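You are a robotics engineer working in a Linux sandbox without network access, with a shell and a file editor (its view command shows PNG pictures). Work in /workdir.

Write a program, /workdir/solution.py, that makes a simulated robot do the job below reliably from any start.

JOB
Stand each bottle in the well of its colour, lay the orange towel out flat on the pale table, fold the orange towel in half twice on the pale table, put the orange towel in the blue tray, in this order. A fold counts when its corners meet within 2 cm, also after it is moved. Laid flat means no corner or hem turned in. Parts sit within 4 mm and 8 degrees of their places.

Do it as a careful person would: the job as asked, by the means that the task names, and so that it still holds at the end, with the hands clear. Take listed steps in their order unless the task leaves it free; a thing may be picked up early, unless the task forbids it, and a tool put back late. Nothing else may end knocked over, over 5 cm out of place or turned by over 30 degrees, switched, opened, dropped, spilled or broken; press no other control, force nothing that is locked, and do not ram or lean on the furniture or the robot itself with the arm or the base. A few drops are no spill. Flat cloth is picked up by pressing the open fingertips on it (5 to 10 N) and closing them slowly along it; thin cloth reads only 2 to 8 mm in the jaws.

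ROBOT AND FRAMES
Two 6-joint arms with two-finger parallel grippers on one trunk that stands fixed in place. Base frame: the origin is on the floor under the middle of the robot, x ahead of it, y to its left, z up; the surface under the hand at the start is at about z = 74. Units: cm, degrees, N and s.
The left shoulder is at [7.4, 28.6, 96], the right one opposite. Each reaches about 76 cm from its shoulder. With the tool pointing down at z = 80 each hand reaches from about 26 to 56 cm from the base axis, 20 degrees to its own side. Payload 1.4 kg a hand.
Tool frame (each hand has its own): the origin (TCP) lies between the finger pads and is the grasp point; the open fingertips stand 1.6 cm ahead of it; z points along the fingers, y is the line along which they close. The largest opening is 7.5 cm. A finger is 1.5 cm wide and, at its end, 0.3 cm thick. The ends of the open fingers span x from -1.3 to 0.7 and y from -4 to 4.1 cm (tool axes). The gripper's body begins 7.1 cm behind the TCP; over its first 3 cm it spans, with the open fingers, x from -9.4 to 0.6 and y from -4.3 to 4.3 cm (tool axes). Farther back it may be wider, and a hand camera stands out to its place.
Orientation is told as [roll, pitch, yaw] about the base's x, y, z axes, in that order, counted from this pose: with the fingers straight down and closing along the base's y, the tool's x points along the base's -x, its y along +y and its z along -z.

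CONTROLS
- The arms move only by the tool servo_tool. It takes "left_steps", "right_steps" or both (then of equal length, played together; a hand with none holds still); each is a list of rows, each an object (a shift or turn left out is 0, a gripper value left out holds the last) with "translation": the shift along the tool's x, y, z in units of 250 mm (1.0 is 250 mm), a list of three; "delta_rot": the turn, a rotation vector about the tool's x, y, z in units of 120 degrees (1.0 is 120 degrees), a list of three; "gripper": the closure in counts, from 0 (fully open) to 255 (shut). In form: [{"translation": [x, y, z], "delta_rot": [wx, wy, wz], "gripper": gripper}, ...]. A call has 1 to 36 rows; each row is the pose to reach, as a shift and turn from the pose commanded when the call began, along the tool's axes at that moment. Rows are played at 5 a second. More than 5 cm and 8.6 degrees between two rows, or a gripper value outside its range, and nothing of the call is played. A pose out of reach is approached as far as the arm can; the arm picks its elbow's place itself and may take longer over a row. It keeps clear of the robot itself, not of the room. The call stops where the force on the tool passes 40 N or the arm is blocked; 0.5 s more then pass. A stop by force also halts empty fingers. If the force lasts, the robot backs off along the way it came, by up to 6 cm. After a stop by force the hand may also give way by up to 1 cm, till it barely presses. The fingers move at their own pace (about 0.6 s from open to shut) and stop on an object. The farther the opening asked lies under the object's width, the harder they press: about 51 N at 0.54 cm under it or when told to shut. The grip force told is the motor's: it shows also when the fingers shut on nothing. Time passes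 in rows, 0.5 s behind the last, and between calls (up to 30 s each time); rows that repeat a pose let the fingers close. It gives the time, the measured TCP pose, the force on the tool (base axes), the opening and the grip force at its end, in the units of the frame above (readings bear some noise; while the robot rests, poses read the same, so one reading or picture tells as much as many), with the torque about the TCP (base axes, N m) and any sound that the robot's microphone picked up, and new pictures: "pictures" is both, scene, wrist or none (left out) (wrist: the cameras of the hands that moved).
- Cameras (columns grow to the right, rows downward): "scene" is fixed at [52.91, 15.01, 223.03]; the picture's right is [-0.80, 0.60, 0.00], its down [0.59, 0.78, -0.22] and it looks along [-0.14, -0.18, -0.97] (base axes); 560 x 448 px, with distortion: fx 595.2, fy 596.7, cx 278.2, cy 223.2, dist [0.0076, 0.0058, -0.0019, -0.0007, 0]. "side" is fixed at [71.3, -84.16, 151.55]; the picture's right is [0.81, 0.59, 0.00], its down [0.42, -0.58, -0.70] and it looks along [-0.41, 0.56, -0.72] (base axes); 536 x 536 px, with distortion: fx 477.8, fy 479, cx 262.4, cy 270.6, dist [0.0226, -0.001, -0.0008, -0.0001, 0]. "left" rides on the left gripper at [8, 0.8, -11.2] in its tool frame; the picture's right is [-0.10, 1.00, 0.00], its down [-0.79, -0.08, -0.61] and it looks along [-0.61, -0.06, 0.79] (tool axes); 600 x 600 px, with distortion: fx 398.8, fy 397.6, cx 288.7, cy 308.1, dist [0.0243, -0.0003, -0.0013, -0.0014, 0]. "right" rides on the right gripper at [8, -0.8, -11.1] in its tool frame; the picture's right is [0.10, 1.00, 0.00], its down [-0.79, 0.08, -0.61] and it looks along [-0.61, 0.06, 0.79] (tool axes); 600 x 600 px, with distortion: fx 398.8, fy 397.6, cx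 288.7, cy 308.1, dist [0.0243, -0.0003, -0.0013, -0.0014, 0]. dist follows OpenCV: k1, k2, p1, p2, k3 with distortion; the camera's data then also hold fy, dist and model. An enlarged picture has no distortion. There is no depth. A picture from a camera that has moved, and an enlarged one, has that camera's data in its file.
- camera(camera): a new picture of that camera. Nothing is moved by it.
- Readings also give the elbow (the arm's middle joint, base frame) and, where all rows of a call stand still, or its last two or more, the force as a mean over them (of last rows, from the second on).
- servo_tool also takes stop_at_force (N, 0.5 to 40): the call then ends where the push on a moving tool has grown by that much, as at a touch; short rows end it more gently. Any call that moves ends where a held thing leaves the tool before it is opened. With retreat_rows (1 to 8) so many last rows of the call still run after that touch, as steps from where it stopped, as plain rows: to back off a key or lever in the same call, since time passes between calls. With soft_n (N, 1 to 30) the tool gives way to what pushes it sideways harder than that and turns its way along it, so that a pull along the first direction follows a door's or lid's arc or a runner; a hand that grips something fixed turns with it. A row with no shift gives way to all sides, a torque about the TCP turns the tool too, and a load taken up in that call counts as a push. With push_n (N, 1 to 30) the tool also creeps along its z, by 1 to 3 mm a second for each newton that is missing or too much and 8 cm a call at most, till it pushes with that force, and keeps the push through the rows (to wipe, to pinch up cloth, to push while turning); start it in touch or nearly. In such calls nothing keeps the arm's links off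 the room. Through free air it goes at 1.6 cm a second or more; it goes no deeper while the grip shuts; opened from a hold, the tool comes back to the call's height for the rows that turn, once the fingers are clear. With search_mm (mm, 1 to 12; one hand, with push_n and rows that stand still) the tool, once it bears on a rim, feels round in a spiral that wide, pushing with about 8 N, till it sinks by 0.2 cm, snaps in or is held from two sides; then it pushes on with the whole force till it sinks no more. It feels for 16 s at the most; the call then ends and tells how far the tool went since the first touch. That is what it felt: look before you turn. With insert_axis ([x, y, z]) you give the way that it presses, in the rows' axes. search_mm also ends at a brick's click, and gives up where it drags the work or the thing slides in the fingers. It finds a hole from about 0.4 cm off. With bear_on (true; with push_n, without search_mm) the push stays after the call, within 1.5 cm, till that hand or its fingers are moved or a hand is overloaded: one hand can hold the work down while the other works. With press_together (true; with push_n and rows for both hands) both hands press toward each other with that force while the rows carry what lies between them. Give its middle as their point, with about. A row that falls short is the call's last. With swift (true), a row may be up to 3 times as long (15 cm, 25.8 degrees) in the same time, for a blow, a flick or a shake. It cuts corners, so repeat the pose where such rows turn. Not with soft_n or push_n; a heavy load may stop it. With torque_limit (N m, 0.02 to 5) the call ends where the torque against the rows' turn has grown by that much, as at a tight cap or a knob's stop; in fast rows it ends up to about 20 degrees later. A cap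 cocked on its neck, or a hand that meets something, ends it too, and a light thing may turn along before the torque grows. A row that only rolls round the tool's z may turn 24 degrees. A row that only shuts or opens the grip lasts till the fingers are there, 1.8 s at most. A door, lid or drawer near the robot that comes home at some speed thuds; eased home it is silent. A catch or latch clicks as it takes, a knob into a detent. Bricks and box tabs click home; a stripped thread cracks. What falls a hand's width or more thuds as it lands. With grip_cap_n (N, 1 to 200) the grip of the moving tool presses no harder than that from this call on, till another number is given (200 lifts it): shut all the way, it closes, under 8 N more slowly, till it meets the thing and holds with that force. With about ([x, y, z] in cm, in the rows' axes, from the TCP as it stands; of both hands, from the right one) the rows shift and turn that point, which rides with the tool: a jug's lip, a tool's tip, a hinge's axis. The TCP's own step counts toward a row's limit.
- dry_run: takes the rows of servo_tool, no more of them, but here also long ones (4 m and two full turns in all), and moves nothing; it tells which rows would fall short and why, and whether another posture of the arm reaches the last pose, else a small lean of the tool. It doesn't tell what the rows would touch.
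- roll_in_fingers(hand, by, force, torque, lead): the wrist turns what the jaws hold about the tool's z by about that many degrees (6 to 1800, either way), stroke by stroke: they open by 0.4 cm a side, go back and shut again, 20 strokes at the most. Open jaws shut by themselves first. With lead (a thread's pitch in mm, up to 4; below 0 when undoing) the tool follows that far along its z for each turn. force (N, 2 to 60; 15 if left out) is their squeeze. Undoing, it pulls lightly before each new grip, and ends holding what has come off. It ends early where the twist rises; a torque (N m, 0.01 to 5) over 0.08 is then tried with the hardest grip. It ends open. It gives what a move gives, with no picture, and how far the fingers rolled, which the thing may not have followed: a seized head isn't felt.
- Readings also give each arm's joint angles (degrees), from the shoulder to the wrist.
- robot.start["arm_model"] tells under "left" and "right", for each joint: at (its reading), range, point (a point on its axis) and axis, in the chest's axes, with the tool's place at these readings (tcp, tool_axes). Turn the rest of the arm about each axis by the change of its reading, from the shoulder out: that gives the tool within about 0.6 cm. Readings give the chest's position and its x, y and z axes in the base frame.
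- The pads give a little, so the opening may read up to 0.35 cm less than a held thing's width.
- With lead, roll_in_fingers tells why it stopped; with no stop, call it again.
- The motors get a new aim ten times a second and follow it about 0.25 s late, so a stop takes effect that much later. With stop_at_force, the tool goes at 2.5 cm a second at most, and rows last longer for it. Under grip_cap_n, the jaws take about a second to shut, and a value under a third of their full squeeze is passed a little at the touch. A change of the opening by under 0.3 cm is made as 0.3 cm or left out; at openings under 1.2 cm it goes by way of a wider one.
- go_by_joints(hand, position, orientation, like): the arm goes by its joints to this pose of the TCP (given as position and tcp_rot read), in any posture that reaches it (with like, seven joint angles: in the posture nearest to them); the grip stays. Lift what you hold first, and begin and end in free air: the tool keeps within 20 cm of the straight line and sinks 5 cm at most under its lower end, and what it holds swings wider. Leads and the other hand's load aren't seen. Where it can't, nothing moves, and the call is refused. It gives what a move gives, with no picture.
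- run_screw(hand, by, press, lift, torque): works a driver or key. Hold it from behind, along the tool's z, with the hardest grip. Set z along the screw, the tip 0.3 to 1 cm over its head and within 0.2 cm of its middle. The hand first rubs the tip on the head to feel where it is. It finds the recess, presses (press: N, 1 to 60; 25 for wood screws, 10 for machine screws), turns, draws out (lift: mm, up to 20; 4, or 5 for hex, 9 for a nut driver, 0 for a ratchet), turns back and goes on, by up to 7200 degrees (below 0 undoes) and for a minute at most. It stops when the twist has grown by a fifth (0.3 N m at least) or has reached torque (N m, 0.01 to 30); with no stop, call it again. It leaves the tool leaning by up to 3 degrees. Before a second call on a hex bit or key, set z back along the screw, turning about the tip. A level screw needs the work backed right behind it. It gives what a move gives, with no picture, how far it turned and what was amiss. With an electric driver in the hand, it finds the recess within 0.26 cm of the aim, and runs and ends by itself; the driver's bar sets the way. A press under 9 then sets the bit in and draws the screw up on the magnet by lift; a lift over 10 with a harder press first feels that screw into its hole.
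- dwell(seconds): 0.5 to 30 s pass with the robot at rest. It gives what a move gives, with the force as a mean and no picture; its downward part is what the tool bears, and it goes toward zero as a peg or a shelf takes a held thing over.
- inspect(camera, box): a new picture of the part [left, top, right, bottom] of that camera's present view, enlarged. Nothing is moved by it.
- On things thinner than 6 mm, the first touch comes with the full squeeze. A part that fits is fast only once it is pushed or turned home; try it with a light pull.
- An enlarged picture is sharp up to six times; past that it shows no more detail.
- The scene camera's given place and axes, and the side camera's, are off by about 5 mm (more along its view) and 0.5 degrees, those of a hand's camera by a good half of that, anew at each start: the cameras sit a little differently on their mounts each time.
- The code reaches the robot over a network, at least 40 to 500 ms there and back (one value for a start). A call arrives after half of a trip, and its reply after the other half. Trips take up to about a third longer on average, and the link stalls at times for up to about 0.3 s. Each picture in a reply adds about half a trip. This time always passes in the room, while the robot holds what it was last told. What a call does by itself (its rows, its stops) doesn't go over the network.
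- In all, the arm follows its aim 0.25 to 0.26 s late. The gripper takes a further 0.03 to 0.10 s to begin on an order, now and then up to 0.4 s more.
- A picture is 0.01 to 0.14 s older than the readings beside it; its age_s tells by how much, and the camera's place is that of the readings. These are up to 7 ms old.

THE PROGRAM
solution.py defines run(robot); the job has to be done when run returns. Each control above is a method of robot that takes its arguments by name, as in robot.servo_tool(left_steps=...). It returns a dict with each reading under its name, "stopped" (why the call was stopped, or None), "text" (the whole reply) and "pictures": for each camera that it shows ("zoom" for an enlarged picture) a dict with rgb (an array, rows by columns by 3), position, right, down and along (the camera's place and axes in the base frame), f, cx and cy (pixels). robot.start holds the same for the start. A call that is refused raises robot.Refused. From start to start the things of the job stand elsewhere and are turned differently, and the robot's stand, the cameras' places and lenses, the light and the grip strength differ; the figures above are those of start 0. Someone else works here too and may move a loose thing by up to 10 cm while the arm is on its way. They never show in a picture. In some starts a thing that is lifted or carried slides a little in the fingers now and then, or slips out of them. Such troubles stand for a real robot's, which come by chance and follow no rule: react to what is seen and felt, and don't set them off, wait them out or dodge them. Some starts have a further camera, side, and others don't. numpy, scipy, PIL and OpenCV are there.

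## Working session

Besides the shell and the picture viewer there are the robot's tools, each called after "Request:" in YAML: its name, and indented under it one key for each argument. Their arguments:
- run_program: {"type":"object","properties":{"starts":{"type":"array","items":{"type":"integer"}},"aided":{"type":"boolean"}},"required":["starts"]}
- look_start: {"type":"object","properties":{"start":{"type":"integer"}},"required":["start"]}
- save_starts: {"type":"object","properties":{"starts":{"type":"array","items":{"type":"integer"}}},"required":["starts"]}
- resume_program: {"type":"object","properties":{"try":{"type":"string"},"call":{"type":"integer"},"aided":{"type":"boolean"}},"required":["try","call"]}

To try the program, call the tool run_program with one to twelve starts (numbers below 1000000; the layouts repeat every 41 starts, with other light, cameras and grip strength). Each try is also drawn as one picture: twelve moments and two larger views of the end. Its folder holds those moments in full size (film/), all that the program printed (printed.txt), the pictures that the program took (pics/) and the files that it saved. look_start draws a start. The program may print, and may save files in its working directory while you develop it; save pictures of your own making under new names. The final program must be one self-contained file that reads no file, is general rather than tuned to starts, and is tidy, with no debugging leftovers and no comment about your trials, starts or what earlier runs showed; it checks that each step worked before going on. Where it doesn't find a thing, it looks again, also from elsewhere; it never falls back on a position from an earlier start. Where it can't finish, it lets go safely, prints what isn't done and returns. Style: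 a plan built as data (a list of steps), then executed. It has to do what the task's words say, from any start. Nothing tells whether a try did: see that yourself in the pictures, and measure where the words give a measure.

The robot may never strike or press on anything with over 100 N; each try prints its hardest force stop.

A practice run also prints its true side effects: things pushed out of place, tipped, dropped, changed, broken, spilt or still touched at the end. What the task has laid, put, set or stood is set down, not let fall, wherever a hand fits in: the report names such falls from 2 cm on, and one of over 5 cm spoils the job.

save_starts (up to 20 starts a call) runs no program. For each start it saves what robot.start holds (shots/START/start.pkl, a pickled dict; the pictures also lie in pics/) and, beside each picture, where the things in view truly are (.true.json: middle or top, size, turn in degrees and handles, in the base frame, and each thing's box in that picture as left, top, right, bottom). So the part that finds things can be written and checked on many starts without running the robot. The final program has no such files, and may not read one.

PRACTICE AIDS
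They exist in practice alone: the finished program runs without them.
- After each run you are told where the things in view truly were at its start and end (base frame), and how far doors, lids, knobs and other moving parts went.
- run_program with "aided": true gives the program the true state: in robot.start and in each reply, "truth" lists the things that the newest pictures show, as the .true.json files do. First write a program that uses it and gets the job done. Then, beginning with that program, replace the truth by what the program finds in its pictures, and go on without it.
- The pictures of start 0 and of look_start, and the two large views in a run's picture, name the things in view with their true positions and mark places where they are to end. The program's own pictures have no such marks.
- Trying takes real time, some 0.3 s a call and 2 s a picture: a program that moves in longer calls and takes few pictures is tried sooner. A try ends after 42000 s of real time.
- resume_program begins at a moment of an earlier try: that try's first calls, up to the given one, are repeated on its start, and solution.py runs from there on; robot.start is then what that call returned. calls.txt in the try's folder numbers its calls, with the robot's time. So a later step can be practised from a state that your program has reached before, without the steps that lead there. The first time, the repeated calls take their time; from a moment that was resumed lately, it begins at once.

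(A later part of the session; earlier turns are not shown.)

View /workdir/viz/a.jpg

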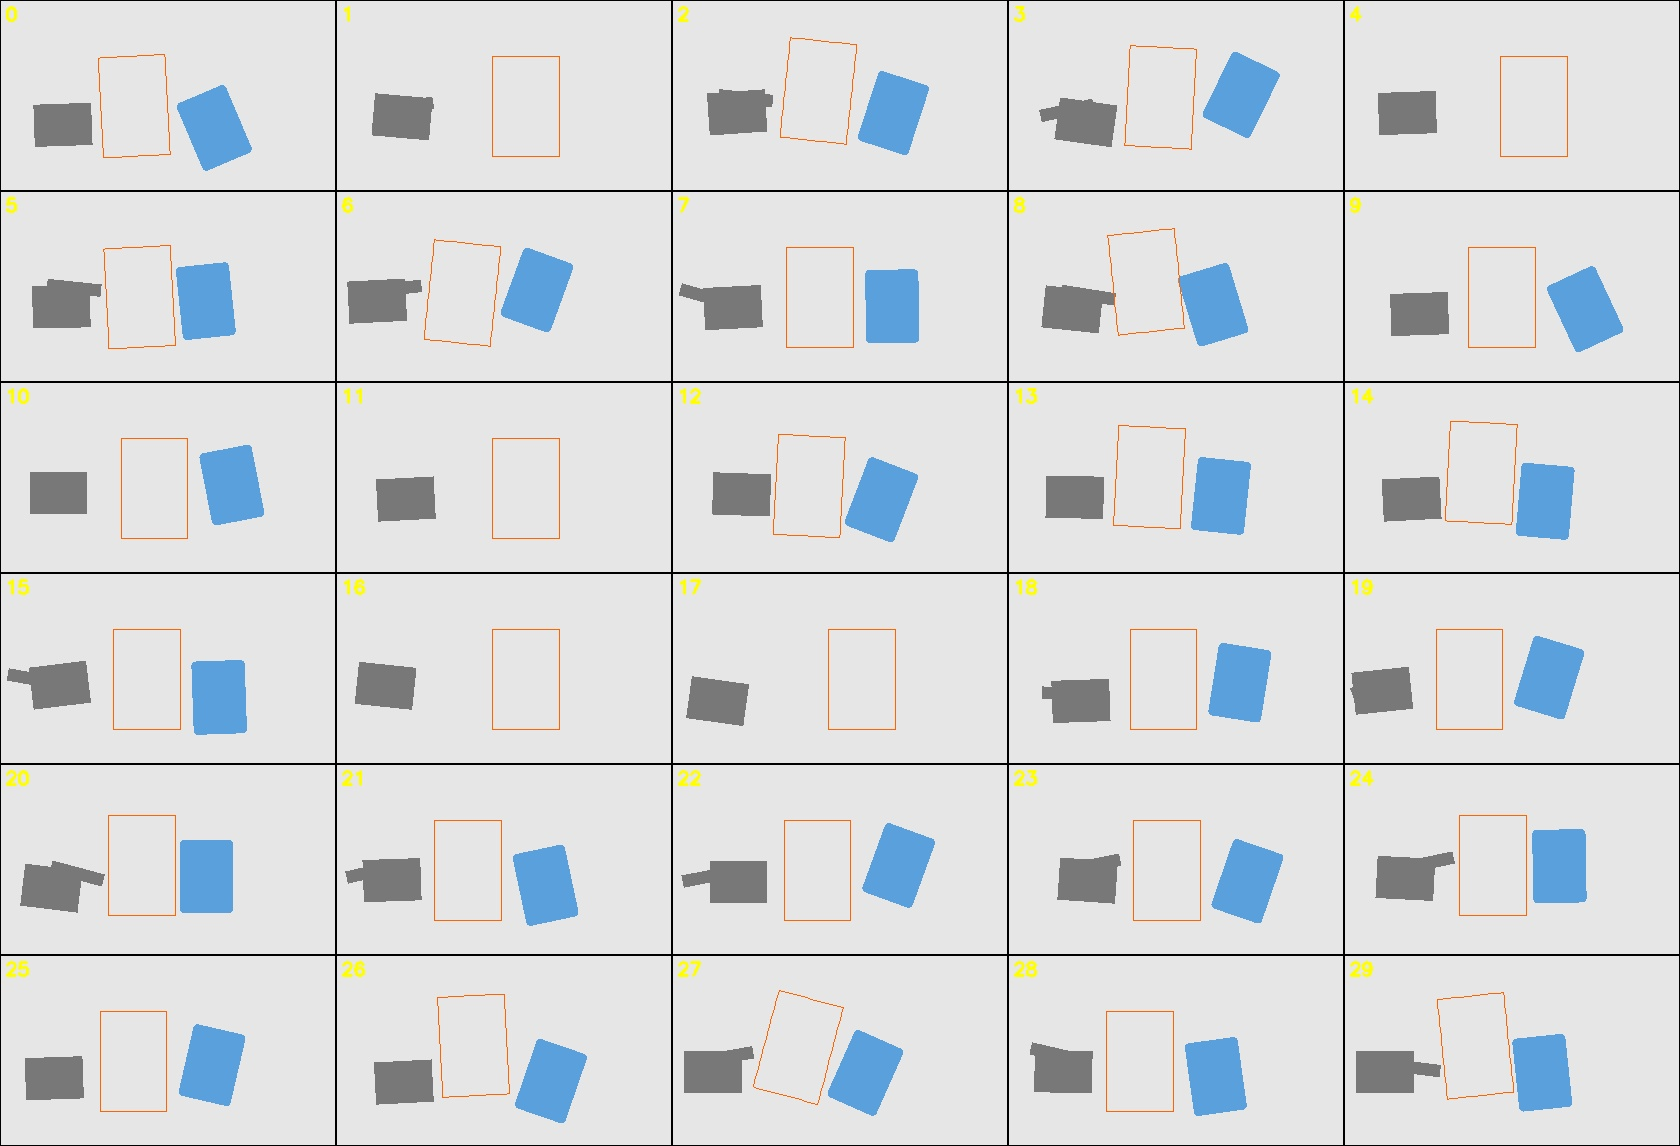

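```bash
cd /workdir && for r in 024 025 026; do echo == $r; grep -v "mv \|carry" runs/${r}_start22/log.txt | cut -c1-250 | tail -9; done; cat src/t14.py
```

```text
== 024
[8 204s] towel {'centre': [41.2, -12.1, 74.3], 'top_z': 75.3, 'own_corners': [[65.8, -23.8, 74.3], [60.9, 5.5, 75.2], [16.6, -1.4, 74.9], [21.1, -28.9, 75.1]], 'lies_open': 0.99}
== 025
[20 230s] span 26.28 [array([ 0.6, -3.8, -0.3]), array([ 1.1,  3.8, -0.6])]
[23 233s] towel [[42.6, -29.3, 74.3], [42.8, 0.1, 75.3], [27.9, -0.2, 109.5], [28.9, -25.4, 108.7]] 109.5 0.36
[25 235s] towel [[42.6, -29.3, 74.3], [42.8, 0.1, 75.2], [28.6, -0.1, 99.7], [28.6, -25.3, 99.3]] 100.6 0.42
[28 240s] [[ 41.35 -29.85  74.3 ]
 [ 41.55  -0.45  75.2 ]
 [ 39.95  -2.85  78.5 ]
 [ 40.45 -27.45  78.1 ]] [array([39.68, -2.16, 77.13]), array([ 39.45, -28.21,  76.86])]
[37 248s] towel {'centre': [33.5, -14.6, 74.6], 'top_z': 75.9, 'own_corners': [[42.6, -29.3, 74.3], [42.9, 0.3, 74.3], [45.2, -0.5, 74.6], [45.9, -29.4, 74.3]], 'lies_open': 0.54}
[38 248s] towel [[42.6, -29.3, 74.3], [42.9, 0.3, 74.3], [45.2, -0.5, 74.6], [45.9, -29.4, 74.3]] 75.9 0.54
== 026
[4 0s] 1.4 {'left': (np.float64(-109.80310806192809), array([-0.06, -0.16, -0.98])), 'right': (np.float64(110.19689193807191), array([-0.06,  0.16, -0.98]))}
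[13 228s] towel {'centre': [47.1, -12.2, 74.4], 'top_z': 78.9, 'own_corners': [[70.1, -26.0, 74.3], [68.3, 3.3, 75.1], [28.9, -0.8, 78.7], [25.1, -26.9, 75.3]], 'lies_open': 0.96}
def run(robot):
    rig=resumed_rig(robot);O=true_obstacles()
    try:
        c=tc();fold_over(rig,O,edge(c[2],c[3]),29.6,45,1,lambda:edge(tc()[1],tc()[0]),22);dbg('FOLD1')
    except Trouble as e: print('trouble',e);corners(rig)
```

```bash
cd /workdir && cat > src/p6_towel_see.py <<'E'
# ---------------------------------------------------------------- seeing the towel

TOWEL_LENGTH, TOWEL_WIDTH, LAYER = 44.8, 29.8, 0.6
# Points of the outline, anticlockwise and a quarter of a cm apart, and which of them are truly
# the towel's edge rather than that of the picture or of an arm.
Outline = namedtuple("Outline", "points sure")
# inward halves the corner; flaw is near 0 where it is square and sharp, with straight sides.
Corner = namedtuple("Corner", "point inward angle flaw")


def find_towel(view, hidden, height=LAYER):
    """The towel's outline in a view; hidden tells which points of the table cannot be seen."""
    orange = coloured(view, "orange")
    parts = patches(morph(mask_from_above(view, orange, TABLE), cv2.MORPH_OPEN, 3), 900)
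    if not parts:
        raise Trouble("the orange towel is not in sight")
    extent = TABLE.point(np.argwhere(parts[0]))
    grid = Grid(extent.min(0) - 5, extent.max(0) + 5, 0.08)
    mask = morph(mask_from_above(view, orange, grid, TABLE_Z + 0.7 * height), cv2.MORPH_OPEN, 2)
    contours = cv2.findContours(mask.astype(np.uint8), cv2.RETR_EXTERNAL, cv2.CHAIN_APPROX_NONE)[0]
    points = smoothed(grid.point(max(contours, key=cv2.contourArea)[:, 0, ::-1]), 2)
    along = np.r_[0, np.cumsum(norm(np.diff(points, axis=0)))]
    points = np.stack([np.interp(np.arange(0, along[-1], 0.25), along, v) for v in points.T], -1)
    return Outline(points, view.shows(points, 4) & ~hidden(points))


def smoothed(loop, sigma):
    return gaussian_filter1d(loop, sigma, axis=0, mode="wrap")


def area_within(points):
    return np.cross(points, np.roll(points, -1, 0))[:, 2].sum() / 2


def find_corners(outline):
    """All places where the outline juts out."""
    loop = smoothed(outline.points, 1.2)
    near, middle, far = (np.array([np.roll(loop, -k, 0), np.roll(loop, k, 0)]) for k in (4, 10, 16))
    sides = unit(far - near)
    angle = (bearing(sides[1]) - bearing(sides[0])) % 360
    bent = norm(np.cross(middle - near, sides)).sum(0)
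    blunt = norm(np.cross(outline.points - near, sides)).sum(0)
    flaw = ((angle - 88) / 15) ** 2 + (bent / 0.2) ** 2 + (np.maximum(blunt - 0.25, 0) / 0.3) ** 2
    jut = (bearing(middle[1] - loop) - bearing(middle[0] - loop)) % 360
    peaks = ((jut == minimum_filter1d(jut, 21, mode="wrap")) & (jut < 155)
             & minimum_filter1d(outline.sure, 17, mode="wrap"))
    inward = unit(np.cross(UP, middle[0] - middle[1]))
    return [Corner(outline.points[k], inward[k], angle[k], flaw[k]) for k in np.flatnonzero(peaks)]


E
mv src/p6_cloth.py src/p7_cloth.py
sed -i 's/^from scipy.optimize import/from scipy.ndimage import gaussian_filter1d, minimum_filter1d\nfrom scipy.optimize import/' src/p1_base.py
python3 dev/build.py tb; cat > dev/h4.py <<'E'
import sys;sys.path.insert(0,'/workdir/dev')
import os;os.chdir('/tmp')
from sol import *
from common import montage
from v import views
def hid(v): return lambda P: np.any([hidden_by(h,p,v.pose.p,P) for h,p in v.tools.items()],0)
def draw(v,r=None):
    o=find_towel(v,hid(v));C=find_corners(o)
    c=(o.points.min(0)+o.points.max(0))/2;r=r or np.ptp(o.points,axis=0).max()/2+4;G=Grid.around(c,r,r/200)
    im=np.ascontiguousarray(v.from_above(v.rgb,G,74.4)[::-1,::-1]);px=lambda p:tuple(int(x) for x in np.round(np.array(im.shape[1::-1])-1-G.pixel(p)))
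    for p,s in zip(o.points[::2],o.sure[::2]): cv2.circle(im,px(p),0,(0,255,255) if s else (255,0,0))
    for k in C: cv2.line(im,px(k.point),px(k.point+2*k.inward),(0,0,255),1);cv2.putText(im,'%d/%.0f'%(k.angle,k.flaw),px(k.point+3*k.inward+[0,2,0]),0,.4,(255,255,255),1)
    return im,o,C
if __name__=='__main__':
    ims=[];L=[]
    for r,ns in [(f'006_start{s}',[26]) for s in (1,3,7,18,22,27)]+[('006_start22',[70]),('006_start1',[70]),('006_start3',[70])]+[(f'0{k}_start22',[-1]) for k in (16,18,20,22,24,25,26)]:
        V=[v for v in views(r) if v.name=='scene']
        for v in ([V[-1]] if ns==[-1] else [v for v in V if v.n in ns]):
            im,o,C=draw(v);ims.append(im);L.append(f'{r[:3]}/{r[9:]} {v.n} A{area_within(o.points):.0f}')
    montage(ims,4,'/workdir/viz/a.jpg',L,400)
E
python3 dev/h4.py
```

```text
1724 linesTraceback (most recent call last):
  File "/workdir/dev/h4.py", line 17, in <module>
    V=[v for v in views(r) if v.name=='scene']
                  ~~~~~^^^
  File "/workdir/dev/v.py", line 9, in views
    with open(f'/workdir/runs/{run}/views.pkl','rb') as f:
         ~~~~^^^^^^^^^^^^^^^^^^^^^^^^^^^^^^^^^^^^^^^
FileNotFoundError: [Errno 2] No such file or directory: '/workdir/runs/016_start22/views.pkl'
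```

View /workdir/viz/a.jpg

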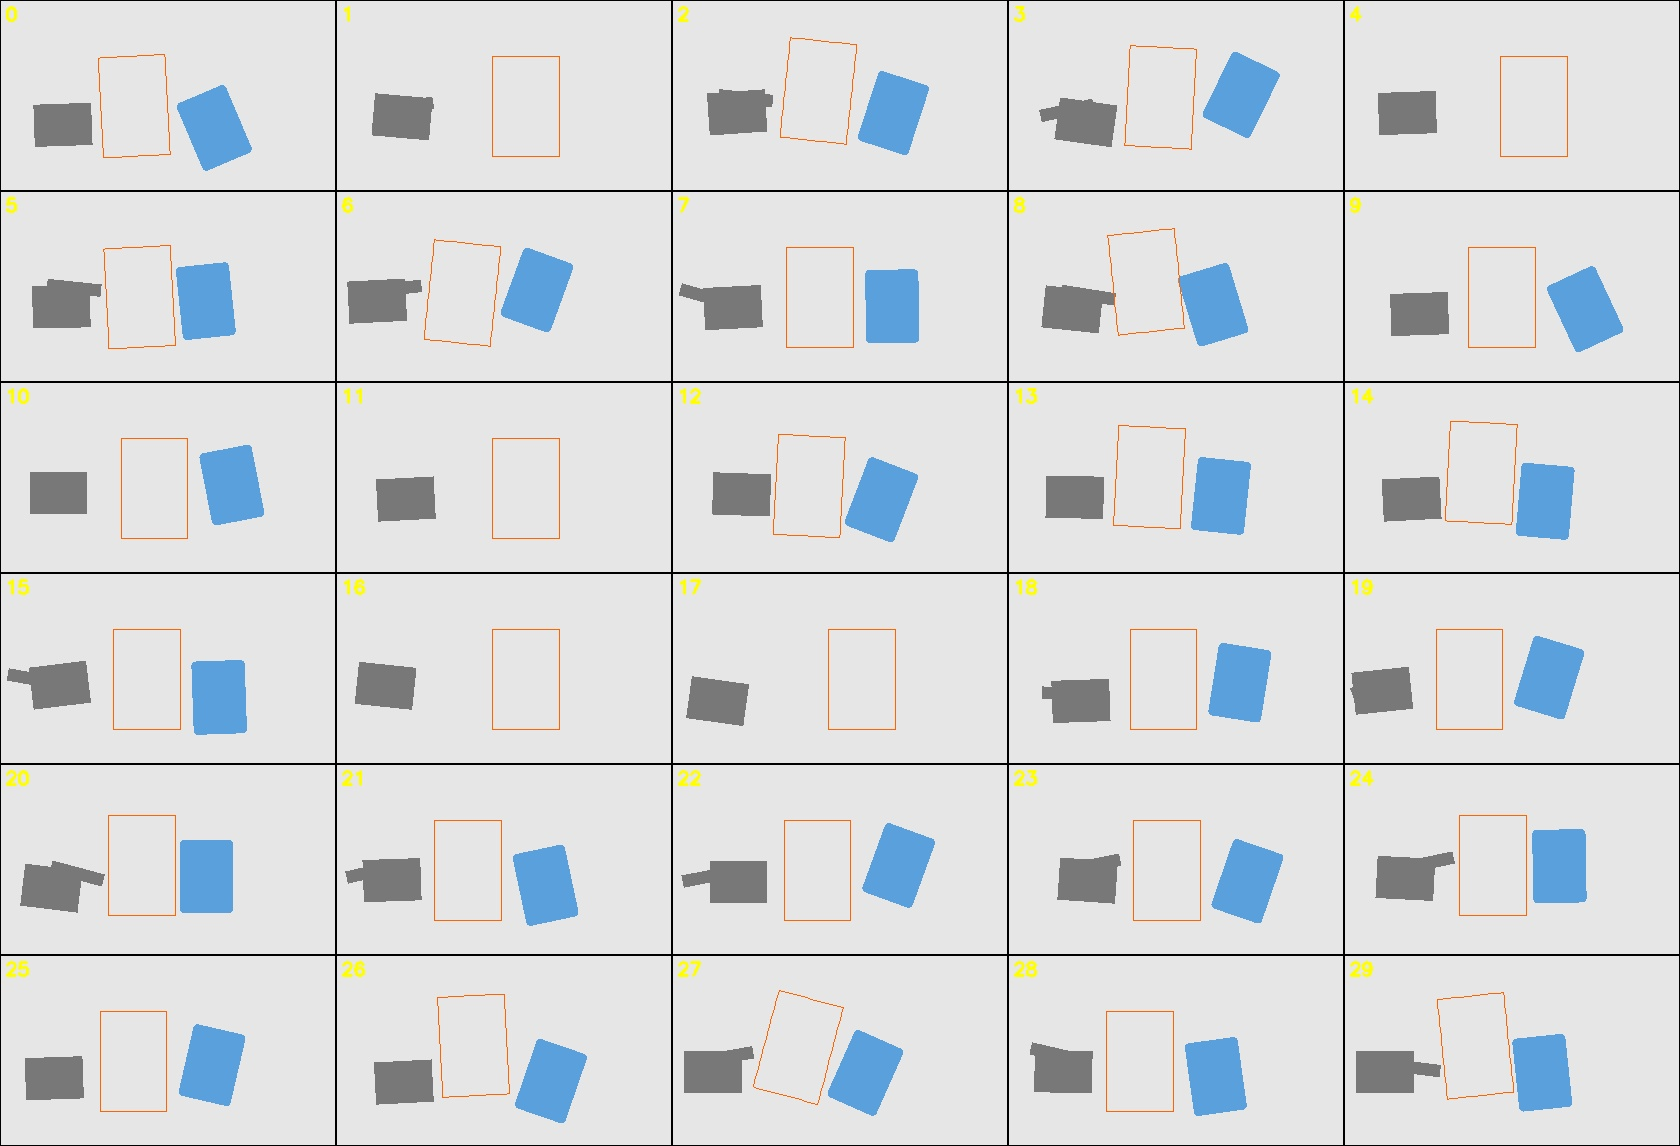

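```bash
cd /workdir && ls runs/0[12]*_start22/views.pkl | cut -c6-8 | tr '\n' ' '; sed -i 's/for k in (16,18,20,22,24,25,26)\]/for k in (26,25,24,22,21,20,19,18,17,15,14) if os.path.exists(f"\/workdir\/runs\/0{k}_start22\/views.pkl")][:7]/' dev/h4.py && python3 dev/h4.py && echo ok
```

```text
010 011 012 013 014 015 017 018 019 020 021 022 023 024 025 026 027 028 ok
```

View /workdir/viz/a.jpg

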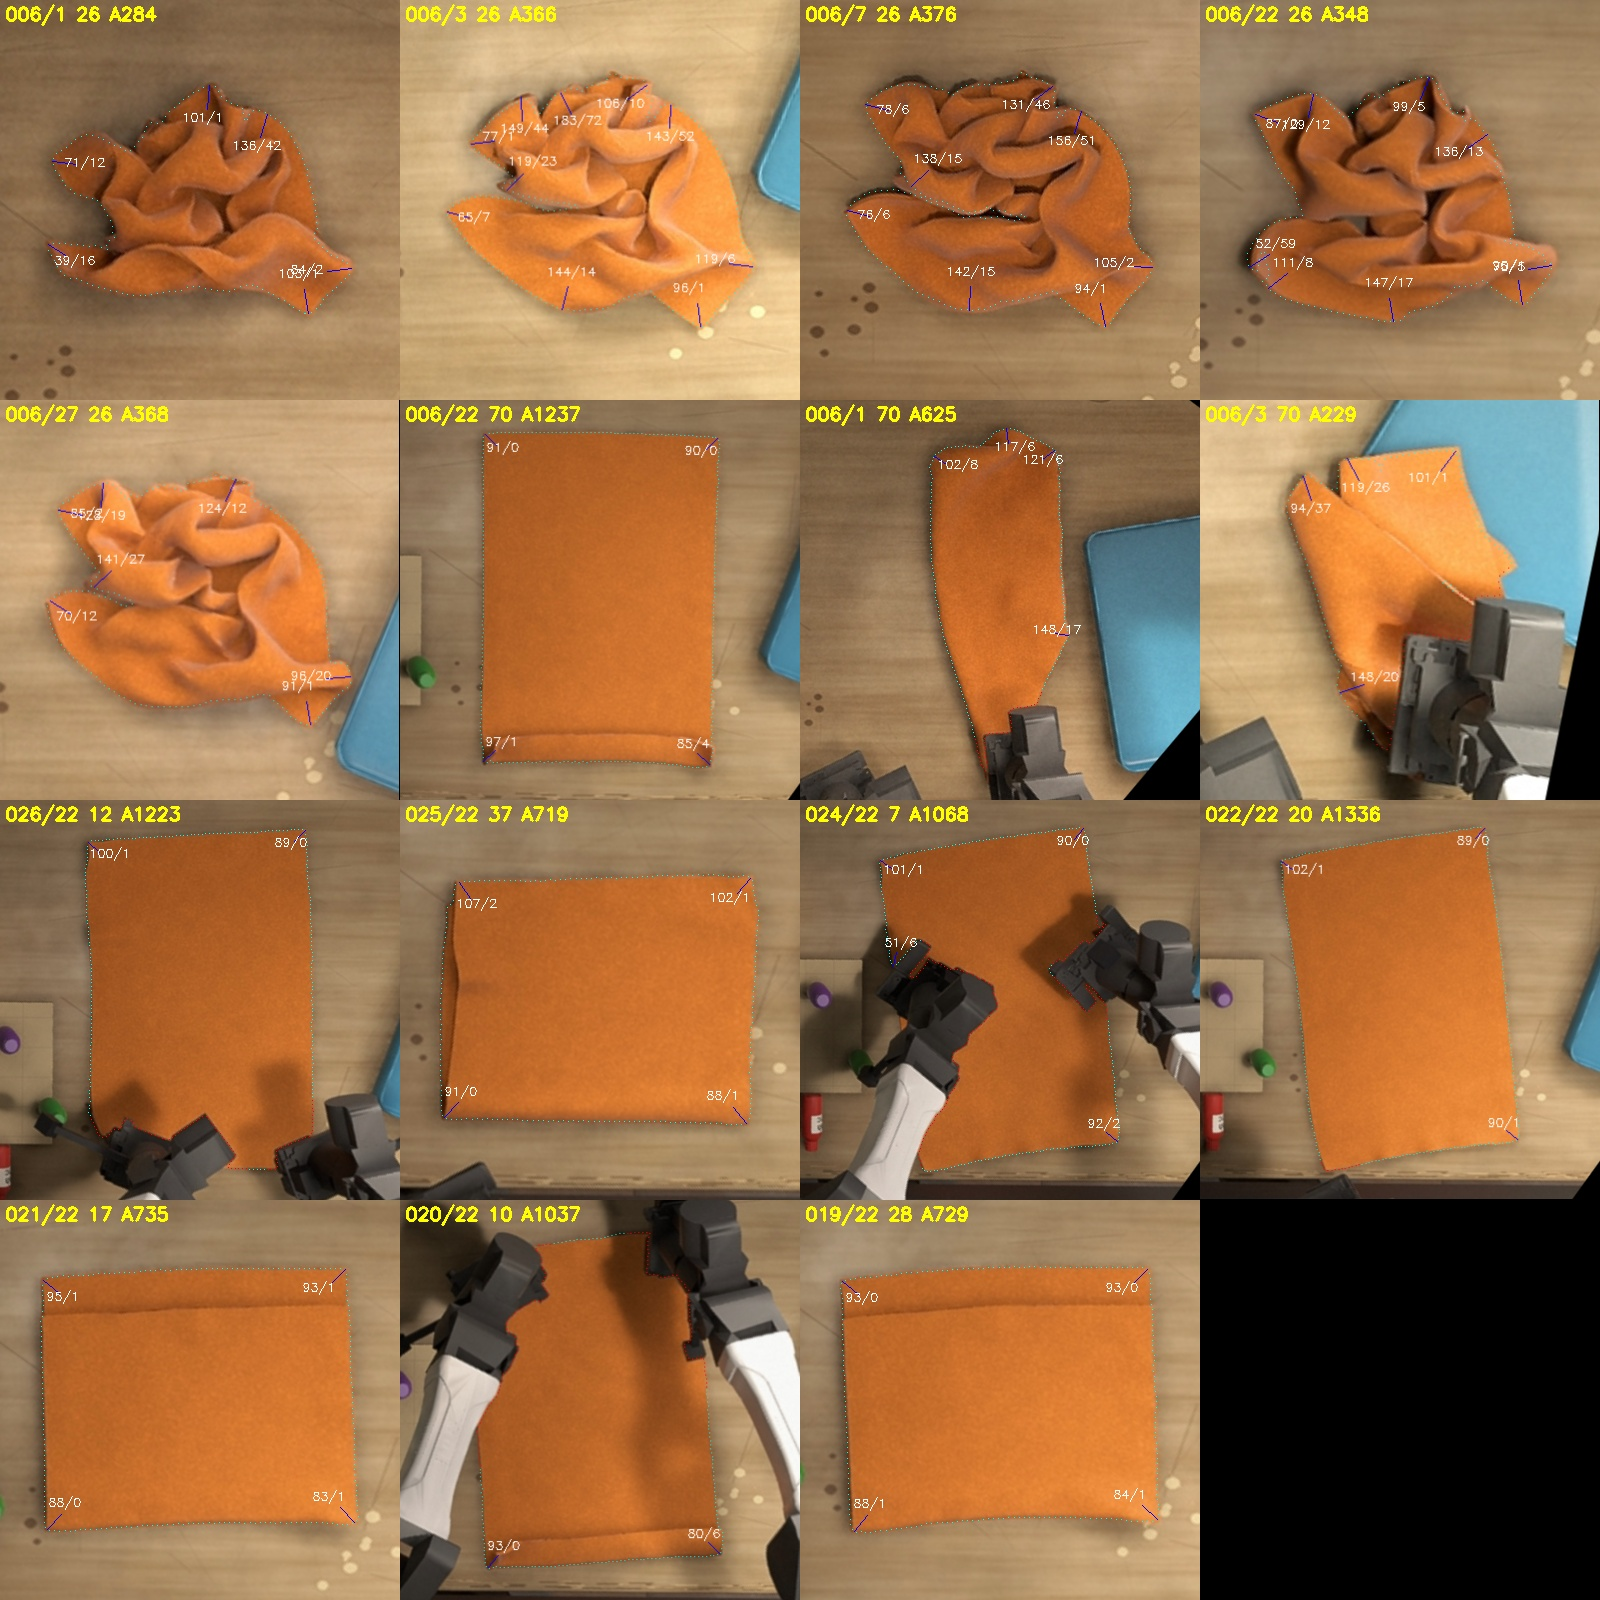

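```bash
cd /workdir && cat >> src/p6_towel_see.py <<'E'
def edge_between(left, right):
    """A frame in the middle of an edge, with its y toward the left end."""
    return frame(at_height((left + right) / 2, TABLE_Z), bearing(left - right) - 90)


def fit_sheet(outline):
    """The four-sided figure that is nearest to an outline."""
    facing = (cv2.minAreaRect(outline.points[:, :2].astype(np.float32))[2] + 45) % 90 - 45
    corners = outline.points[(outline.points @ heading(facing + 135 + 90 * np.arange(4)).T).argmax(0)]
    sides = np.roll(corners, -1, 0) - corners
    inside = np.cross(unit(sides), outline.points[:, None] - corners)[..., 2].min(1)
    facing = bearing(sides[1] - sides[3] + np.cross(UP, sides[0] - sides[2]))
    return Sheet(frame(corners.mean(0), facing), corners, norm(sides), abs(inside).max())


def find_far_edge(outline, near, width):
    """The frame of the edge that stays on the table while the one at near is lifted."""
    points = outline.points[outline.sure]
    points = points[local(near, points)[:, 0] > 12]
    if len(points) < 40:
        raise Trouble("the towel's far edge is not in sight")
    guess = Pose(placed(near, [np.percentile(local(near, points)[:, 0], 85), 0, 0]), near.R)
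    points = points[local(guess, points)[:, 0] > -9]
    spread = np.array([5, 2, 0, 0, 0, 8])

    def misses(values):
        seen = local(moved(guess, values * spread), points)
        return np.r_[np.maximum(seen[:, 0], abs(seen[:, 1]) - width / 2) / 0.3, values]

    return moved(guess, spread * least_squares(misses, np.zeros(6), loss="soft_l1").x)


E
python3 - <<'E'
import re
p='/workdir/src/p6_towel_see.py';s=open(p).read()
s=s.replace('''"point inward angle flaw")
''','''"point inward angle flaw")
# Corners and sides run anticlockwise from the near left; ragged is the outline's distance from them.
Sheet = namedtuple("Sheet", "pose corners sides ragged")
''')
open(p,'w').write(s)
p='/workdir/src/p4_see.py';s=open(p).read()
s=s.replace("self.wall = self.board = self.tray = self.holder = self.held = None","self.wall = self.board = self.tray = self.holder = self.held = self.towel = None\n        self.tray_home = None")
open(p,'w').write(s)
E
cat > src/p7_cloth.py <<'E'
# ---------------------------------------------------------------- handling cloth

EMPTY_JAWS = 0.12
SPLAY = 36.0
TILTS = combinations(*[range(-105, 106, 15)] * 3).T
TILTS = TILTS[norm(TILTS) <= 106]

# One finger pins the cloth at the anchor. The other starts outside it, lower by the tilt, and
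# sweeps along the bearing inward.
Pinch = namedtuple("Pinch", "anchor inward opening tilt")


def best_pair(poses, costs):
    """The least cost for one or both hands, and the pose that each takes for it."""
    if len(poses) == 1:
        (hand, total), = costs.items()
        return total.min(), {hand: chosen(poses[hand], total.argmin())}
    few = {hand: np.argsort(costs[hand])[:90] for hand in HANDS}
    (left, radii), (right, _) = (arm_balls(hand, chosen(poses[hand], few[hand]), HAND_ROOM)
                                 for hand in HANDS)
    gap = norm(left[:, None, :7, None] - right[None, :, None, :7]) - radii[:7, None] - radii[:7]
    total = (costs["left"][few["left"], None] + costs["right"][few["right"]]
             + tightness(gap.min((2, 3))))
    picks = np.unravel_index(total.argmin(), total.shape)
    return total.min(), {hand: chosen(poses[hand], few[hand][k]) for hand, k in zip(HANDS, picks)}


def to_inner_finger(pinch, R):
    return R[..., 1] * np.sign(R[..., 1] @ heading(pinch.inward))[..., None]


def plan_pinches(rig, pinches, obstacles, freedom, then=None):
    """The cost and the hands' poses for their pinches.

    freedom tells how far the jaws may turn, and then gives each hand a motion that is to follow.
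    """
    off, flip, lean = combinations(freedom * np.arange(-2, 3) / 1.5, (90, -90), range(-36, 43, 6))
    poses, costs = {}, {}
    for hand, pinch in pinches.items():
        R = attitude(pinch.inward + flip + off, lean, -np.sign(flip) * pinch.tilt)
        tips = pinch.anchor - pinch.opening / 2 * to_inner_finger(pinch, R)
        # A leaning finger stands on one corner of its end.
        tips += 0.5 * R[..., 0] * np.clip(3 * R[:, 2:, 0], -1, 1)
        poses[hand] = low = tip_pose(tips, R)
        other = rig.arms[opposite(hand)].aim if len(pinches) == 1 else None
        costs[hand] = (off / freedom) ** 2 + (lean / 25) ** 2 + sum(
            awkwardness(rig, hand, shifted(low, z * UP), obstacles, pinch.opening, other) / 2
            for z in (0, 7, TRAVEL_Z - pinch.anchor[2]))
        if then:
            later = awkwardness(rig, hand, joined(then[hand], low), obstacles)
            change = np.hypot(np.subtract.outer(off + flip, off + flip), np.subtract.outer(lean, lean))
            costs[hand] += np.minimum((later + (change / 20) ** 2).min(1), 30)
    return best_pair(poses, costs)


def hover(rig, poses, obstacles, opening):
    approach(rig, {hand: aloft(pose) for hand, pose in poses.items()}, obstacles, opening=opening)


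def pinch_cloth(rig, pinches, poses):
    """From above: press the open fingertips on the cloth, close them along it and lift it.

    Gives the point of the cloth that each hand pinned.
    """
    rig.travel({hand: [shifted(pose, z * UP) for z in (2.5, 1, 0)] for hand, pose in poses.items()},
               loaded=True)
    pinned = {}
    for hand, pinch in pinches.items():
        pose, inner = poses[hand], to_inner_finger(pinch, poses[hand].R)
        pinned[hand] = pinch.anchor + rig.arms[hand].tip - placed(pose, FINGERTIP)
        widths = np.r_[[pinch.opening] * 2, np.arange(pinch.opening, 1.2, -0.5), 0]
        # Rows in which the hand stands still would each wait for the fingers.
        way = [shifted(pose, inner * [1, 1, -1] * (pinch.opening - width) / 2
                       + 0.12 * (1 - k % 2) * pose.R[:, 0]) for k, width in enumerate(widths)]
        press = {"push_n": 6, "insert_axis": (-UP @ pose.R).tolist()}
        if rig.move({hand: way}, opening=widths, **press):
            rig.set_jaws([hand], 0.0, **press)
    rig.travel({hand: [Pose(rig.arms[hand].pose.p + 3.5 * UP, pose.R)]
                for hand, pose in poses.items()}, speed=8)
    check_hold(rig, poses)
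    return pinned


def holding(rig):
    return [hand for hand, arm in rig.arms.items() if EMPTY_JAWS < arm.opening < 3]


def check_hold(rig, hands):
    for hand in hands:
        if hand not in holding(rig):
            raise Trouble(f"the {hand} hand holds no cloth")


def carry(rig, stations, obstacles, **options):
    """Lead held cloth through stations.

    A station is ({hand: the fingertip's place with the tool's axes}, how far these may turn).
    """
    poses = {hand: arm.aim for hand, arm in rig.arms.items()}
    ways = {hand: [] for hand in stations[0][0]}
    for tips, freedom in stations:
        between = unit(tips["left"].p - tips["right"].p) if len(tips) > 1 else np.zeros(3)
        turned = (norm(TILTS) ** 2 - 0.5 * (TILTS @ between) ** 2) / freedom ** 2
        choices, costs = {}, {}
        for hand, tip in tips.items():
            choices[hand] = tip_pose(tip.p, turn_by(TILTS) @ tip.R)
            motion = norm(inverse(hand, choices[hand]) - inverse(hand, poses[hand]))
            other = None if len(tips) > 1 else poses[opposite(hand)]
            costs[hand] = (turned + (motion / 120) ** 2
                           + awkwardness(rig, hand, choices[hand], obstacles, other=other))
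        cost, best = best_pair(choices, costs)
        dbg("  carry", [(h[0], tips[h].p, turn_vector(best[h].R @ tips[h].R.T).round()) for h in tips], cost)  #dbg
        if np.isinf(cost):
            raise Trouble("the cloth cannot be carried there")
        poses.update(best)
        for hand in tips:
            ways[hand].append(best[hand])
    stopped = rig.move(ways, loaded=len(ways) > 1, **options)
    if stopped and (stopped == OUT_OF_REACH or "stop_at_force" not in options):
        raise Trouble(stopped)
    check_hold(rig, ways)


def station(yaws, line, ahead, height, span, splay, freedom):
    """Both hands over a line on the table; splay turns their jaws toward the corners' diagonals."""
    return {hand: Pose(placed(line, [ahead, side * span / 2, height]),
                       line.R @ attitude(yaws[hand] + side * splay))
            for hand, side in HANDS.items()}, freedom


def let_go(rig, outward, obstacles, width=4.5):
    """Open the jaws with the inner fingers at rest, and leave each the way that its hem points."""
    widths = np.arange(1.5, width + 0.1)
    rig.move({hand: [shifted(rig.arms[hand].aim, way * w / 2) for w in widths - 0.5]
              for hand, way in outward.items()}, opening=widths, loaded=True)
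    rig.move({hand: [shifted(rig.arms[hand].aim, 1.5 * way + 4 * UP)]
              for hand, way in outward.items()}, speed=8)
    raise_hands(rig, obstacles, outward)


E
cat > src/p8_towel.py <<'E'
# ---------------------------------------------------------------- laying the towel flat

WORK_AREA = Grid((17, -62), (70, 16), 4)


def survey_towel(rig, room, height=LAYER):
    """With the arms out of the way, find the tray and the towel's outline."""
    raise_hands(rig, room.obstacles())
    clear_view(rig, WORK_AREA.points(), room.obstacles())
    view, hidden = rig.look(TABLE.corners()), partial(behind_arms, rig)
    with contextlib.suppress(Trouble):
        room.tray = find_tray(view, hidden(view.table_points()))
    rough = find_towel(view, hidden).points[::8]
    room.towel = find_towel(rig.look(np.vstack([rough + way for way in circle(3, count=8)])),
                            hidden, height)
    dbg_towel(room)  #dbg


def plan_lane(obstacles):
    """The room beside the flat towel where it fits best, and the frame of its near edge there."""
    x, y, facing = combinations((23, 25, 27), np.arange(-24, 3, 0.5), range(-16, 17, 4))
    hems = at_height(combinations(np.linspace(-3, 48, 35), TOWEL_WIDTH * np.r_[-0.5, 0.5]).T, 0)
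    points = at_height(np.c_[x, y], BOARD_Z)[:, None] + hems @ turn_by(-facing[:, None] * UP)
    gap = np.min([box_distance(box, points).min(1) for box in obstacles], axis=0)
    best = np.argmin(np.maximum(6 - gap, 0) ** 2 + ((x - 23) / 2) ** 2 + ((y + 5) / 8) ** 2
                     + (facing / 8) ** 2)
    return gap[best], frame([x[best], y[best], TABLE_Z], facing[best])


def sight_corner(rig, hand, point, height):
    """Where the camera of a hovering hand shows the corner that is expected at a point."""
    outline = find_towel(rig.hand_view(hand), lambda points: norm(points - point) > 9, height)
    corners = [corner for corner in find_corners(outline) if norm(corner.point - point) < 2.5]
    dbg("sight", hand, [(c.point - point, round(c.flaw, 1)) for c in corners])  #dbg
    if norm(outline.points - point).min() > 2.5:
        raise Trouble("the towel is not where it was")
    return next((corner.point for corner in corners
                 if corner.flaw < 6 and norm(corner.point - point) < 1), point)


def take_edge(rig, room, corners, layers, goal, splay):
    """Pinch up the corners of the towel's near edge, to lay them down at the frame goal.

    Gives the hands' yaws to the edge, and where each holds the cloth, counted from its corner.
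    """
    line, height = edge_between(*corners), layers * LAYER
    corners = dict(zip(HANDS, corners))
    inset = 4.0 + 0.3 * layers

    def plan():
        pinches, then = {}, {}
        for hand, side in HANDS.items():
            inward = bearing(line.R[:, 0]) - side * SPLAY
            anchor = corners[hand] + inset * heading(inward - 2 * side) + height * UP
            pinches[hand] = Pinch(anchor, inward, inset + 1.2, 7.0 * (layers - 1))
            end = Pose(placed(goal, local(line, anchor) + 3 * UP),
                       goal.R @ turn("z", side * (splay + SPLAY)))
            then[hand] = joined(end, inverted(Pose(anchor, line.R)))
        cost, poses = plan_pinches(rig, pinches, room.obstacles(), 6, then)
        dbg("take edge", cost, {h: (yaw_of(p.R).round(), p.R[:, 2]) for h, p in poses.items()})  #dbg
        if np.isinf(cost):
            raise Trouble("the towel's corners are out of reach")
        return pinches, poses

    hover(rig, plan()[1], room.obstacles(), inset + 1.2)
    corners = {hand: sight_corner(rig, hand, corners[hand], height) for hand in HANDS}
    pinches, poses = plan()
    pinned = pinch_cloth(rig, pinches, poses)
    dbg_hold(rig)  #dbg
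    return yaws_to(line, poses), {hand: (pinned[hand] - corners[hand]) @ line.R for hand in HANDS}


def yaws_to(line, poses):
    return {hand: 90 * np.sign(yaw_of(line.R.T @ pose.R)) for hand, pose in poses.items()}


def corner_pairs(outline):
    """Pairs of a left and a right corner, the likeliest ends of a near, short edge first."""
    pairs = []
    for left, right in itertools.permutations(find_corners(outline), 2):
        line, apart = edge_between(left.point, right.point), norm(left.point - right.point)
        facing = abs(bearing(line.R[:, 0]))
        if facing < 100 and 17 < apart < 40:
            cloth = local(line, outline.points)[:, 0]
            doubt = (np.sqrt(min(left.flaw, 16)) + np.sqrt(min(right.flaw, 16))
                     + max(facing - 30, 0) / 10 + line.p[0] / 4 + min(-cloth.min(), cloth.max()) / 3
                     + abs(apart - TOWEL_WIDTH) / (4 if apart < TOWEL_WIDTH else 2))
            pairs.append((doubt, left, right))
    return [pair[1:] for pair in sorted(pairs, key=lambda pair: pair[0])]


def is_short_edge(left, right):
    """Whether two corners lie open at the ends of a short edge that faces the robot."""
    facing = bearing(left.point - right.point) - 90
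    return (abs(norm(left.point - right.point) - TOWEL_WIDTH + 0.8) < 1.8 and abs(facing) < 45
            and all(corner.flaw < 6 and abs(wrapped(bearing(corner.inward) - facing + 45 * side)) < 20
                    for corner, side in ((left, 1), (right, -1))))


def shake_out(rig, room, lane):
    """Lift the towel by two tips and lay it away from the robot, so that its free end lies open."""
    obstacles = room.obstacles()
    for pair in corner_pairs(room.towel)[:8]:
        depth = 4.6 + room.misses % 3
        pinches = {hand: Pinch(corner.point + depth * corner.inward + 1.2 * UP,
                               bearing(corner.inward), 6.0, 0.0) for hand, corner in zip(HANDS, pair)}
        line = edge_between(*(pinch.anchor for pinch in pinches.values()))
        then = joined(shifted(lane, [15, 0, 10]), inverted(line))
        cost, poses = plan_pinches(rig, pinches, obstacles, 12, dict.fromkeys(HANDS, then))
        dbg("shake out", [(c.point, round(c.flaw)) for c in pair], cost)  #dbg
        if np.isfinite(cost):
            break
    else:
        raise Trouble("no two tips of the towel are in reach")
    hover(rig, poses, obstacles, 6.0)
    room.misses += 1
    pinch_cloth(rig, pinches, poses)
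    room.misses = 0
    dbg_hold(rig)  #dbg
    over = partial(station, yaws_to(line, poses))
    carry(rig, [over(line, 0, 20, hand_span(rig), -SPLAY, 60),
                over(lane, 12, 40, hand_span(rig), 0, 60)], obstacles)
    carry(rig, [over(lane, 12, 40, 36, 0, 60)], obstacles, stop_at_force=7)
    span = hand_span(rig)
    dbg("span", span)  #dbg
    carry(rig, [over(lane, 3, 47, span, 0, 60)], obstacles, speed=12, rest=4)
    dbg_side(rig)  #dbg
    carry(rig, [over(lane, ahead, height, span, 0, 60)
                for ahead, height in ((5, 42), (14, 34), (26, 22), (36, 11), (36, 5))],
          obstacles, speed=15)
    let_go(rig, dict.fromkeys(HANDS, -lane.R[:, 0]), obstacles)


def hand_span(rig):
    return norm(rig.arms["left"].tip - rig.arms["right"].tip)


def taut_span(width, holds):
    return width + holds["left"][1] - holds["right"][1] + 2.4


def draw_out(rig, room, lane, corners):
    """Lift the towel by a short edge, set its free end down far away and draw it back."""
    yaws, holds = take_edge(rig, room, corners, 1, lane, -SPLAY)
    line, span = edge_between(*corners), taut_span(TOWEL_WIDTH, holds)
    over, obstacles = partial(station, yaws), room.obstacles()
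    carry(rig, [over(line, 5, 9, span, -SPLAY, 30), over(line, 12, 28, span, -20, 45),
                over(lane, 30, 47, span, 0, 60), over(lane, 46, 46, span, 0, 60)],
          obstacles, speed=16, rest=4)
    dbg_side(rig)  #dbg
    carry(rig, [over(lane, 42, 38, span, 0, 60), over(lane, 31, 27, span, -10, 45),
                over(lane, 20, 16, span, -20, 30), over(lane, 11, 7, span, -SPLAY, 20),
                over(lane, 4.5, 2, span, -SPLAY, 15)], obstacles, speed=12)
    dbg_hold(rig)  #dbg
    let_go(rig, {hand: -lane.R @ heading(-side * SPLAY) for hand, side in HANDS.items()}, obstacles)


def flatten_towel(rig, room):
    lane = plan_lane(room.obstacles())[1]
    edges = [pair for pair in corner_pairs(room.towel) if is_short_edge(*pair)]
    if edges:
        draw_out(rig, room, lane, [corner.point for corner in edges[0]])
    else:
        shake_out(rig, room, lane)
    survey_towel(rig, room)


def lies_flat(room):
    sheet = fit_sheet(room.towel)
    sharp = [corner for corner in find_corners(room.towel) if corner.flaw < 6]
    return (len(sharp) == 4 and sheet.ragged < 1.0
            and np.all(abs(sheet.sides - 2 * [TOWEL_WIDTH, TOWEL_LENGTH]) < 1.1))


# ---------------------------------------------------------------- folding and putting away

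def slide_towel(rig, room, now, goal, height):
    """Press open fingers on the middle of the towel and slide it from one pose to another."""
    obstacles = room.obstacles()
    twist = wrapped(bearing(goal.R[:, 0]) - bearing(now.R[:, 0]))
    yaw, lean = combinations(range(-180, 180, 10), range(-30, 31, 10))
    shares = np.linspace(0, 1, 7)
    ways = tip_pose(now.p + height * UP + shares[:, None] * (goal.p - now.p),
                    attitude(yaw[:, None] + shares * twist, lean[:, None]))
    costs = {hand: (lean / 15) ** 2 + awkwardness(rig, hand, ways, obstacles, FULL_OPENING).max(1)
             + awkwardness(rig, hand, aloft(ways), obstacles, FULL_OPENING)[:, [0, -1]].max(1)
             for hand in HANDS}
    hand = min(costs, key=lambda hand: costs[hand].min())
    if np.isinf(costs[hand].min()):
        raise Trouble("the towel's middle is out of reach")
    way = [chosen(ways, (costs[hand].argmin(), k)) for k in range(len(shares))]
    make_way(rig, opposite(hand), obstacles)
    hover(rig, {hand: way[0]}, obstacles, FULL_OPENING)
    rig.go(hand, shifted(way[0], 2 * UP), way[0], loaded=True)
    rig.travel({hand: way[:1] * 4 + way[1:]}, speed=4, push_n=3,
               insert_axis=(-UP @ way[0].R).tolist())
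    survey_towel(rig, room, height)


def fold_towel(rig, room, layers):
    """Lay the near edge on the far one."""
    sheet, obstacles = fit_sheet(room.towel), room.obstacles()
    near, width = edge_between(*sheet.corners[:2]), sheet.sides[0]
    length = sheet.sides[1::2].mean()
    drag = max(0, length - 30)
    goal = Pose(placed(near, [length - drag - 8, 0, 0]), near.R)
    yaws, holds = take_edge(rig, room, sheet.corners[:2], layers, goal, SPLAY)
    over, span = partial(station, yaws), taut_span(width, holds)
    carry(rig, [over(near, 5, 6, span, -SPLAY, 25), over(near, 8, 8.5 + drag, span, -15, 25)],
          obstacles, speed=12)
    view = rig.look(placed(near, rectangle(40, width + 12) + [20, 0, 0]))
    far = find_far_edge(find_towel(view, partial(behind_arms, rig), layers * LAYER), near,
                        sheet.sides[2] + 0.3)
    dbg("far edge", local(near, far.p), bearing(far.R[:, 0]) - bearing(near.R[:, 0]), holds)  #dbg
    dbg_hold(rig, True)  #dbg
    end = edge_between(*(placed(far, [-holds[hand][0], side * width / 2 + holds[hand][1], 0])
                         for hand, side in HANDS.items()))
    carry(rig, [over(end, -11, 10 + drag / 3, span, 5, 25), over(end, -5.5, 7.5, span, 22, 25),
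                over(end, -1.2, 2.4 + LAYER * layers, span, SPLAY, 25)], obstacles, speed=10)
    dbg_hold(rig)  #dbg
    let_go(rig, {hand: far.R @ heading(side * SPLAY) for hand, side in HANDS.items()}, obstacles)
    survey_towel(rig, room, 2 * layers * LAYER)


def put_in_tray(rig, room, edge):
    """Carry the folded towel by the middle of its open edge, whose x points into the cloth."""
    hand, obstacles = "right", room.obstacles(but=["tray"])
    across = room.tray.R[:, 1] * -np.sign(room.tray.R[1, 1])
    goal = frame(room.tray.p - 7.5 * across, bearing(across))
    pinch = Pinch(placed(edge, [4.5, 0, 3.6 * LAYER]), bearing(edge.R[:, 0]), 7.0, 16.0)
    motion = joined(shifted(goal, 3 * UP), inverted(edge))
    cost, poses = plan_pinches(rig, {hand: pinch}, room.obstacles(), 6, {hand: joined(shifted(goal, 6 * UP), inverted(edge))})
    dbg("put", cost, yaw_of(poses[hand].R), poses[hand].R[:, 2])  #dbg
    if np.isinf(cost):
        raise Trouble("the towel's open edge is out of reach")
    hover(rig, poses, room.obstacles(), pinch.opening)
    pinch_cloth(rig, {hand: pinch}, poses)
    dbg_hold(rig, True)  #dbg
    R = edge.R.T @ poses[hand].R

    def over(line, ahead, height, freedom):
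        return {hand: Pose(placed(line, [ahead, 0, height]), line.R @ R)}, freedom

    carry(rig, [over(edge, 7, 10, 25), over(edge, 10, 20, 30)], obstacles, speed=10)
    dbg_hold(rig, True)  #dbg
    carry(rig, [over(goal, 12, 20, 30)], obstacles, speed=12)
    dbg_hold(rig)  #dbg
    carry(rig, [over(goal, 12, 12, 25), over(goal, 8, 6, 20), over(goal, 5, 3.2, 15)], obstacles, speed=8)
    dbg_hold(rig, True)  #dbg
    let_go(rig, {hand: -across}, obstacles, 5.5)
    survey_towel(rig, room, 4 * LAYER)


E
cat >> src/dbg.py <<'E'

def _true_towel():
    t = truth('orange towel')
    if not t: return ''
    c = np.array(t['own_corners'])
    return ('TRUE', c.ravel(), 'top', t['top_z'], 'open', t['lies_open'], 'gaps03,12,01,23', np.array([norm((c[a] - c[b])[:2]) for a, b in ((0, 3), (1, 2), (0, 1), (2, 3))]))
def dbg_towel(room):
    s = fit_sheet(room.towel)
    dbg('TOWEL area', area_within(room.towel.points), 'at', s.pose.p[:2], bearing(s.pose.R[:, 0]), 'sides', s.sides, 'ragged', s.ragged, 'flaws', [round(c.flaw, 1).item() for c in find_corners(room.towel)])
    dbg('     ', *_true_towel())
PICS = False
def dbg_side(rig, r=24):
    if not PICS or _S.get('side') is False: return
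    try:
        if 'side' not in _S: _S['side'] = rig.call('camera', camera='side')['pictures']['side']
        p = np.mean([rig.arms[h].tip for h in holding(rig) or HANDS], axis=0); p[2] = (p[2] + 74) / 2
        v = View.of(_S['side']); px = v.pixel(p + circle(r)); c = px.mean(0); s = max(np.ptp(px, axis=0).max() / 2, 45)
        c = np.clip(c, s, np.array(v.rgb.shape[1::-1]) - s)
        dbg_img('side', rig.call('inspect', camera='side', box=[int(c[0] - s), int(c[1] - s), int(c[0] + s), int(c[1] + s)])['pictures']['zoom']['rgb'])
        dbg('     ', *_true_towel())
    except Trouble: _S['side'] = False
def dbg_hold(rig, side=False):
    if not PICS: return
    for h in holding(rig): rig.hand_view(h)
    if side: dbg_side(rig, 18)
    else: dbg('     ', *_true_towel())
E
sed -i 's/        self.tray_home = None/        self.tray_home, self.misses = None, 0/' src/p4_see.py
sed -n 1,27p src/p5_bottles.py; tail -3 runs/025_start22/calls.txt | cut -c1-150
cat > src/t15.py <<'E'
PICS=True
def rest_of_job(rig,room):
    lane=plan_lane(room.obstacles())[1];s=fit_sheet(room.towel)
    slide_towel(rig,room,s.pose,Pose(placed(lane,[17,0,0]),lane.R@turn('z',90)),2*LAYER);dbg('TURNED')
    fold_towel(rig,room,2);dbg('FOLD2')
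    s=fit_sheet(room.towel);now=Pose(s.pose.p,s.pose.R@turn('z',180))
    slide_towel(rig,room,now,frame(placed(lane,[17,-2,0]),-30),4*LAYER);dbg('TURNED2')
    s=fit_sheet(room.towel);put_in_tray(rig,room,edge_between(*s.corners[:2]))
def run(robot):
    rig=resumed_rig(robot);room=Room();survey_bench(rig,room);survey_towel(rig,room,1.2)
    try: rest_of_job(rig,room)
    except Trouble as e: print('trouble',e);dbg_hold(rig,True);[rig.hand_view(h) for h in HANDS]
E
python3 dev/build.py res t15
```

```text
# ---------------------------------------------------------------- bottles

BOTTLE_SQUEEZE = 40
PAD = np.array([0.0, 0.0, 0.8])
YAWS = np.arange(0, 360, 15)

# The hand, the tool's pose in the bottle's frame, the jaws' opening and where the bottle goes.
Transfer = namedtuple("Transfer", "hand grip opening place")
Held = namedtuple("Held", "hand colour grip")


def joined(a, b):
    """Pose b, given in the frame of pose a, in the base frame."""
    return Pose(a.p + (a.R @ b.p[..., None])[..., 0], a.R @ b.R)


def inverted(pose):
    return Pose(-pose.p @ pose.R, pose.R.T)


def grip_at(height, R):
    return Pose(height * UP - R @ PAD, R)


def aloft(pose):
    return Pose(at_height(pose.p, TRAVEL_Z + 2.5), pose.R)

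165 248.1 s servo_tool
166 248.3 s inspect
167 248.5 s inspect
2050 lines
```

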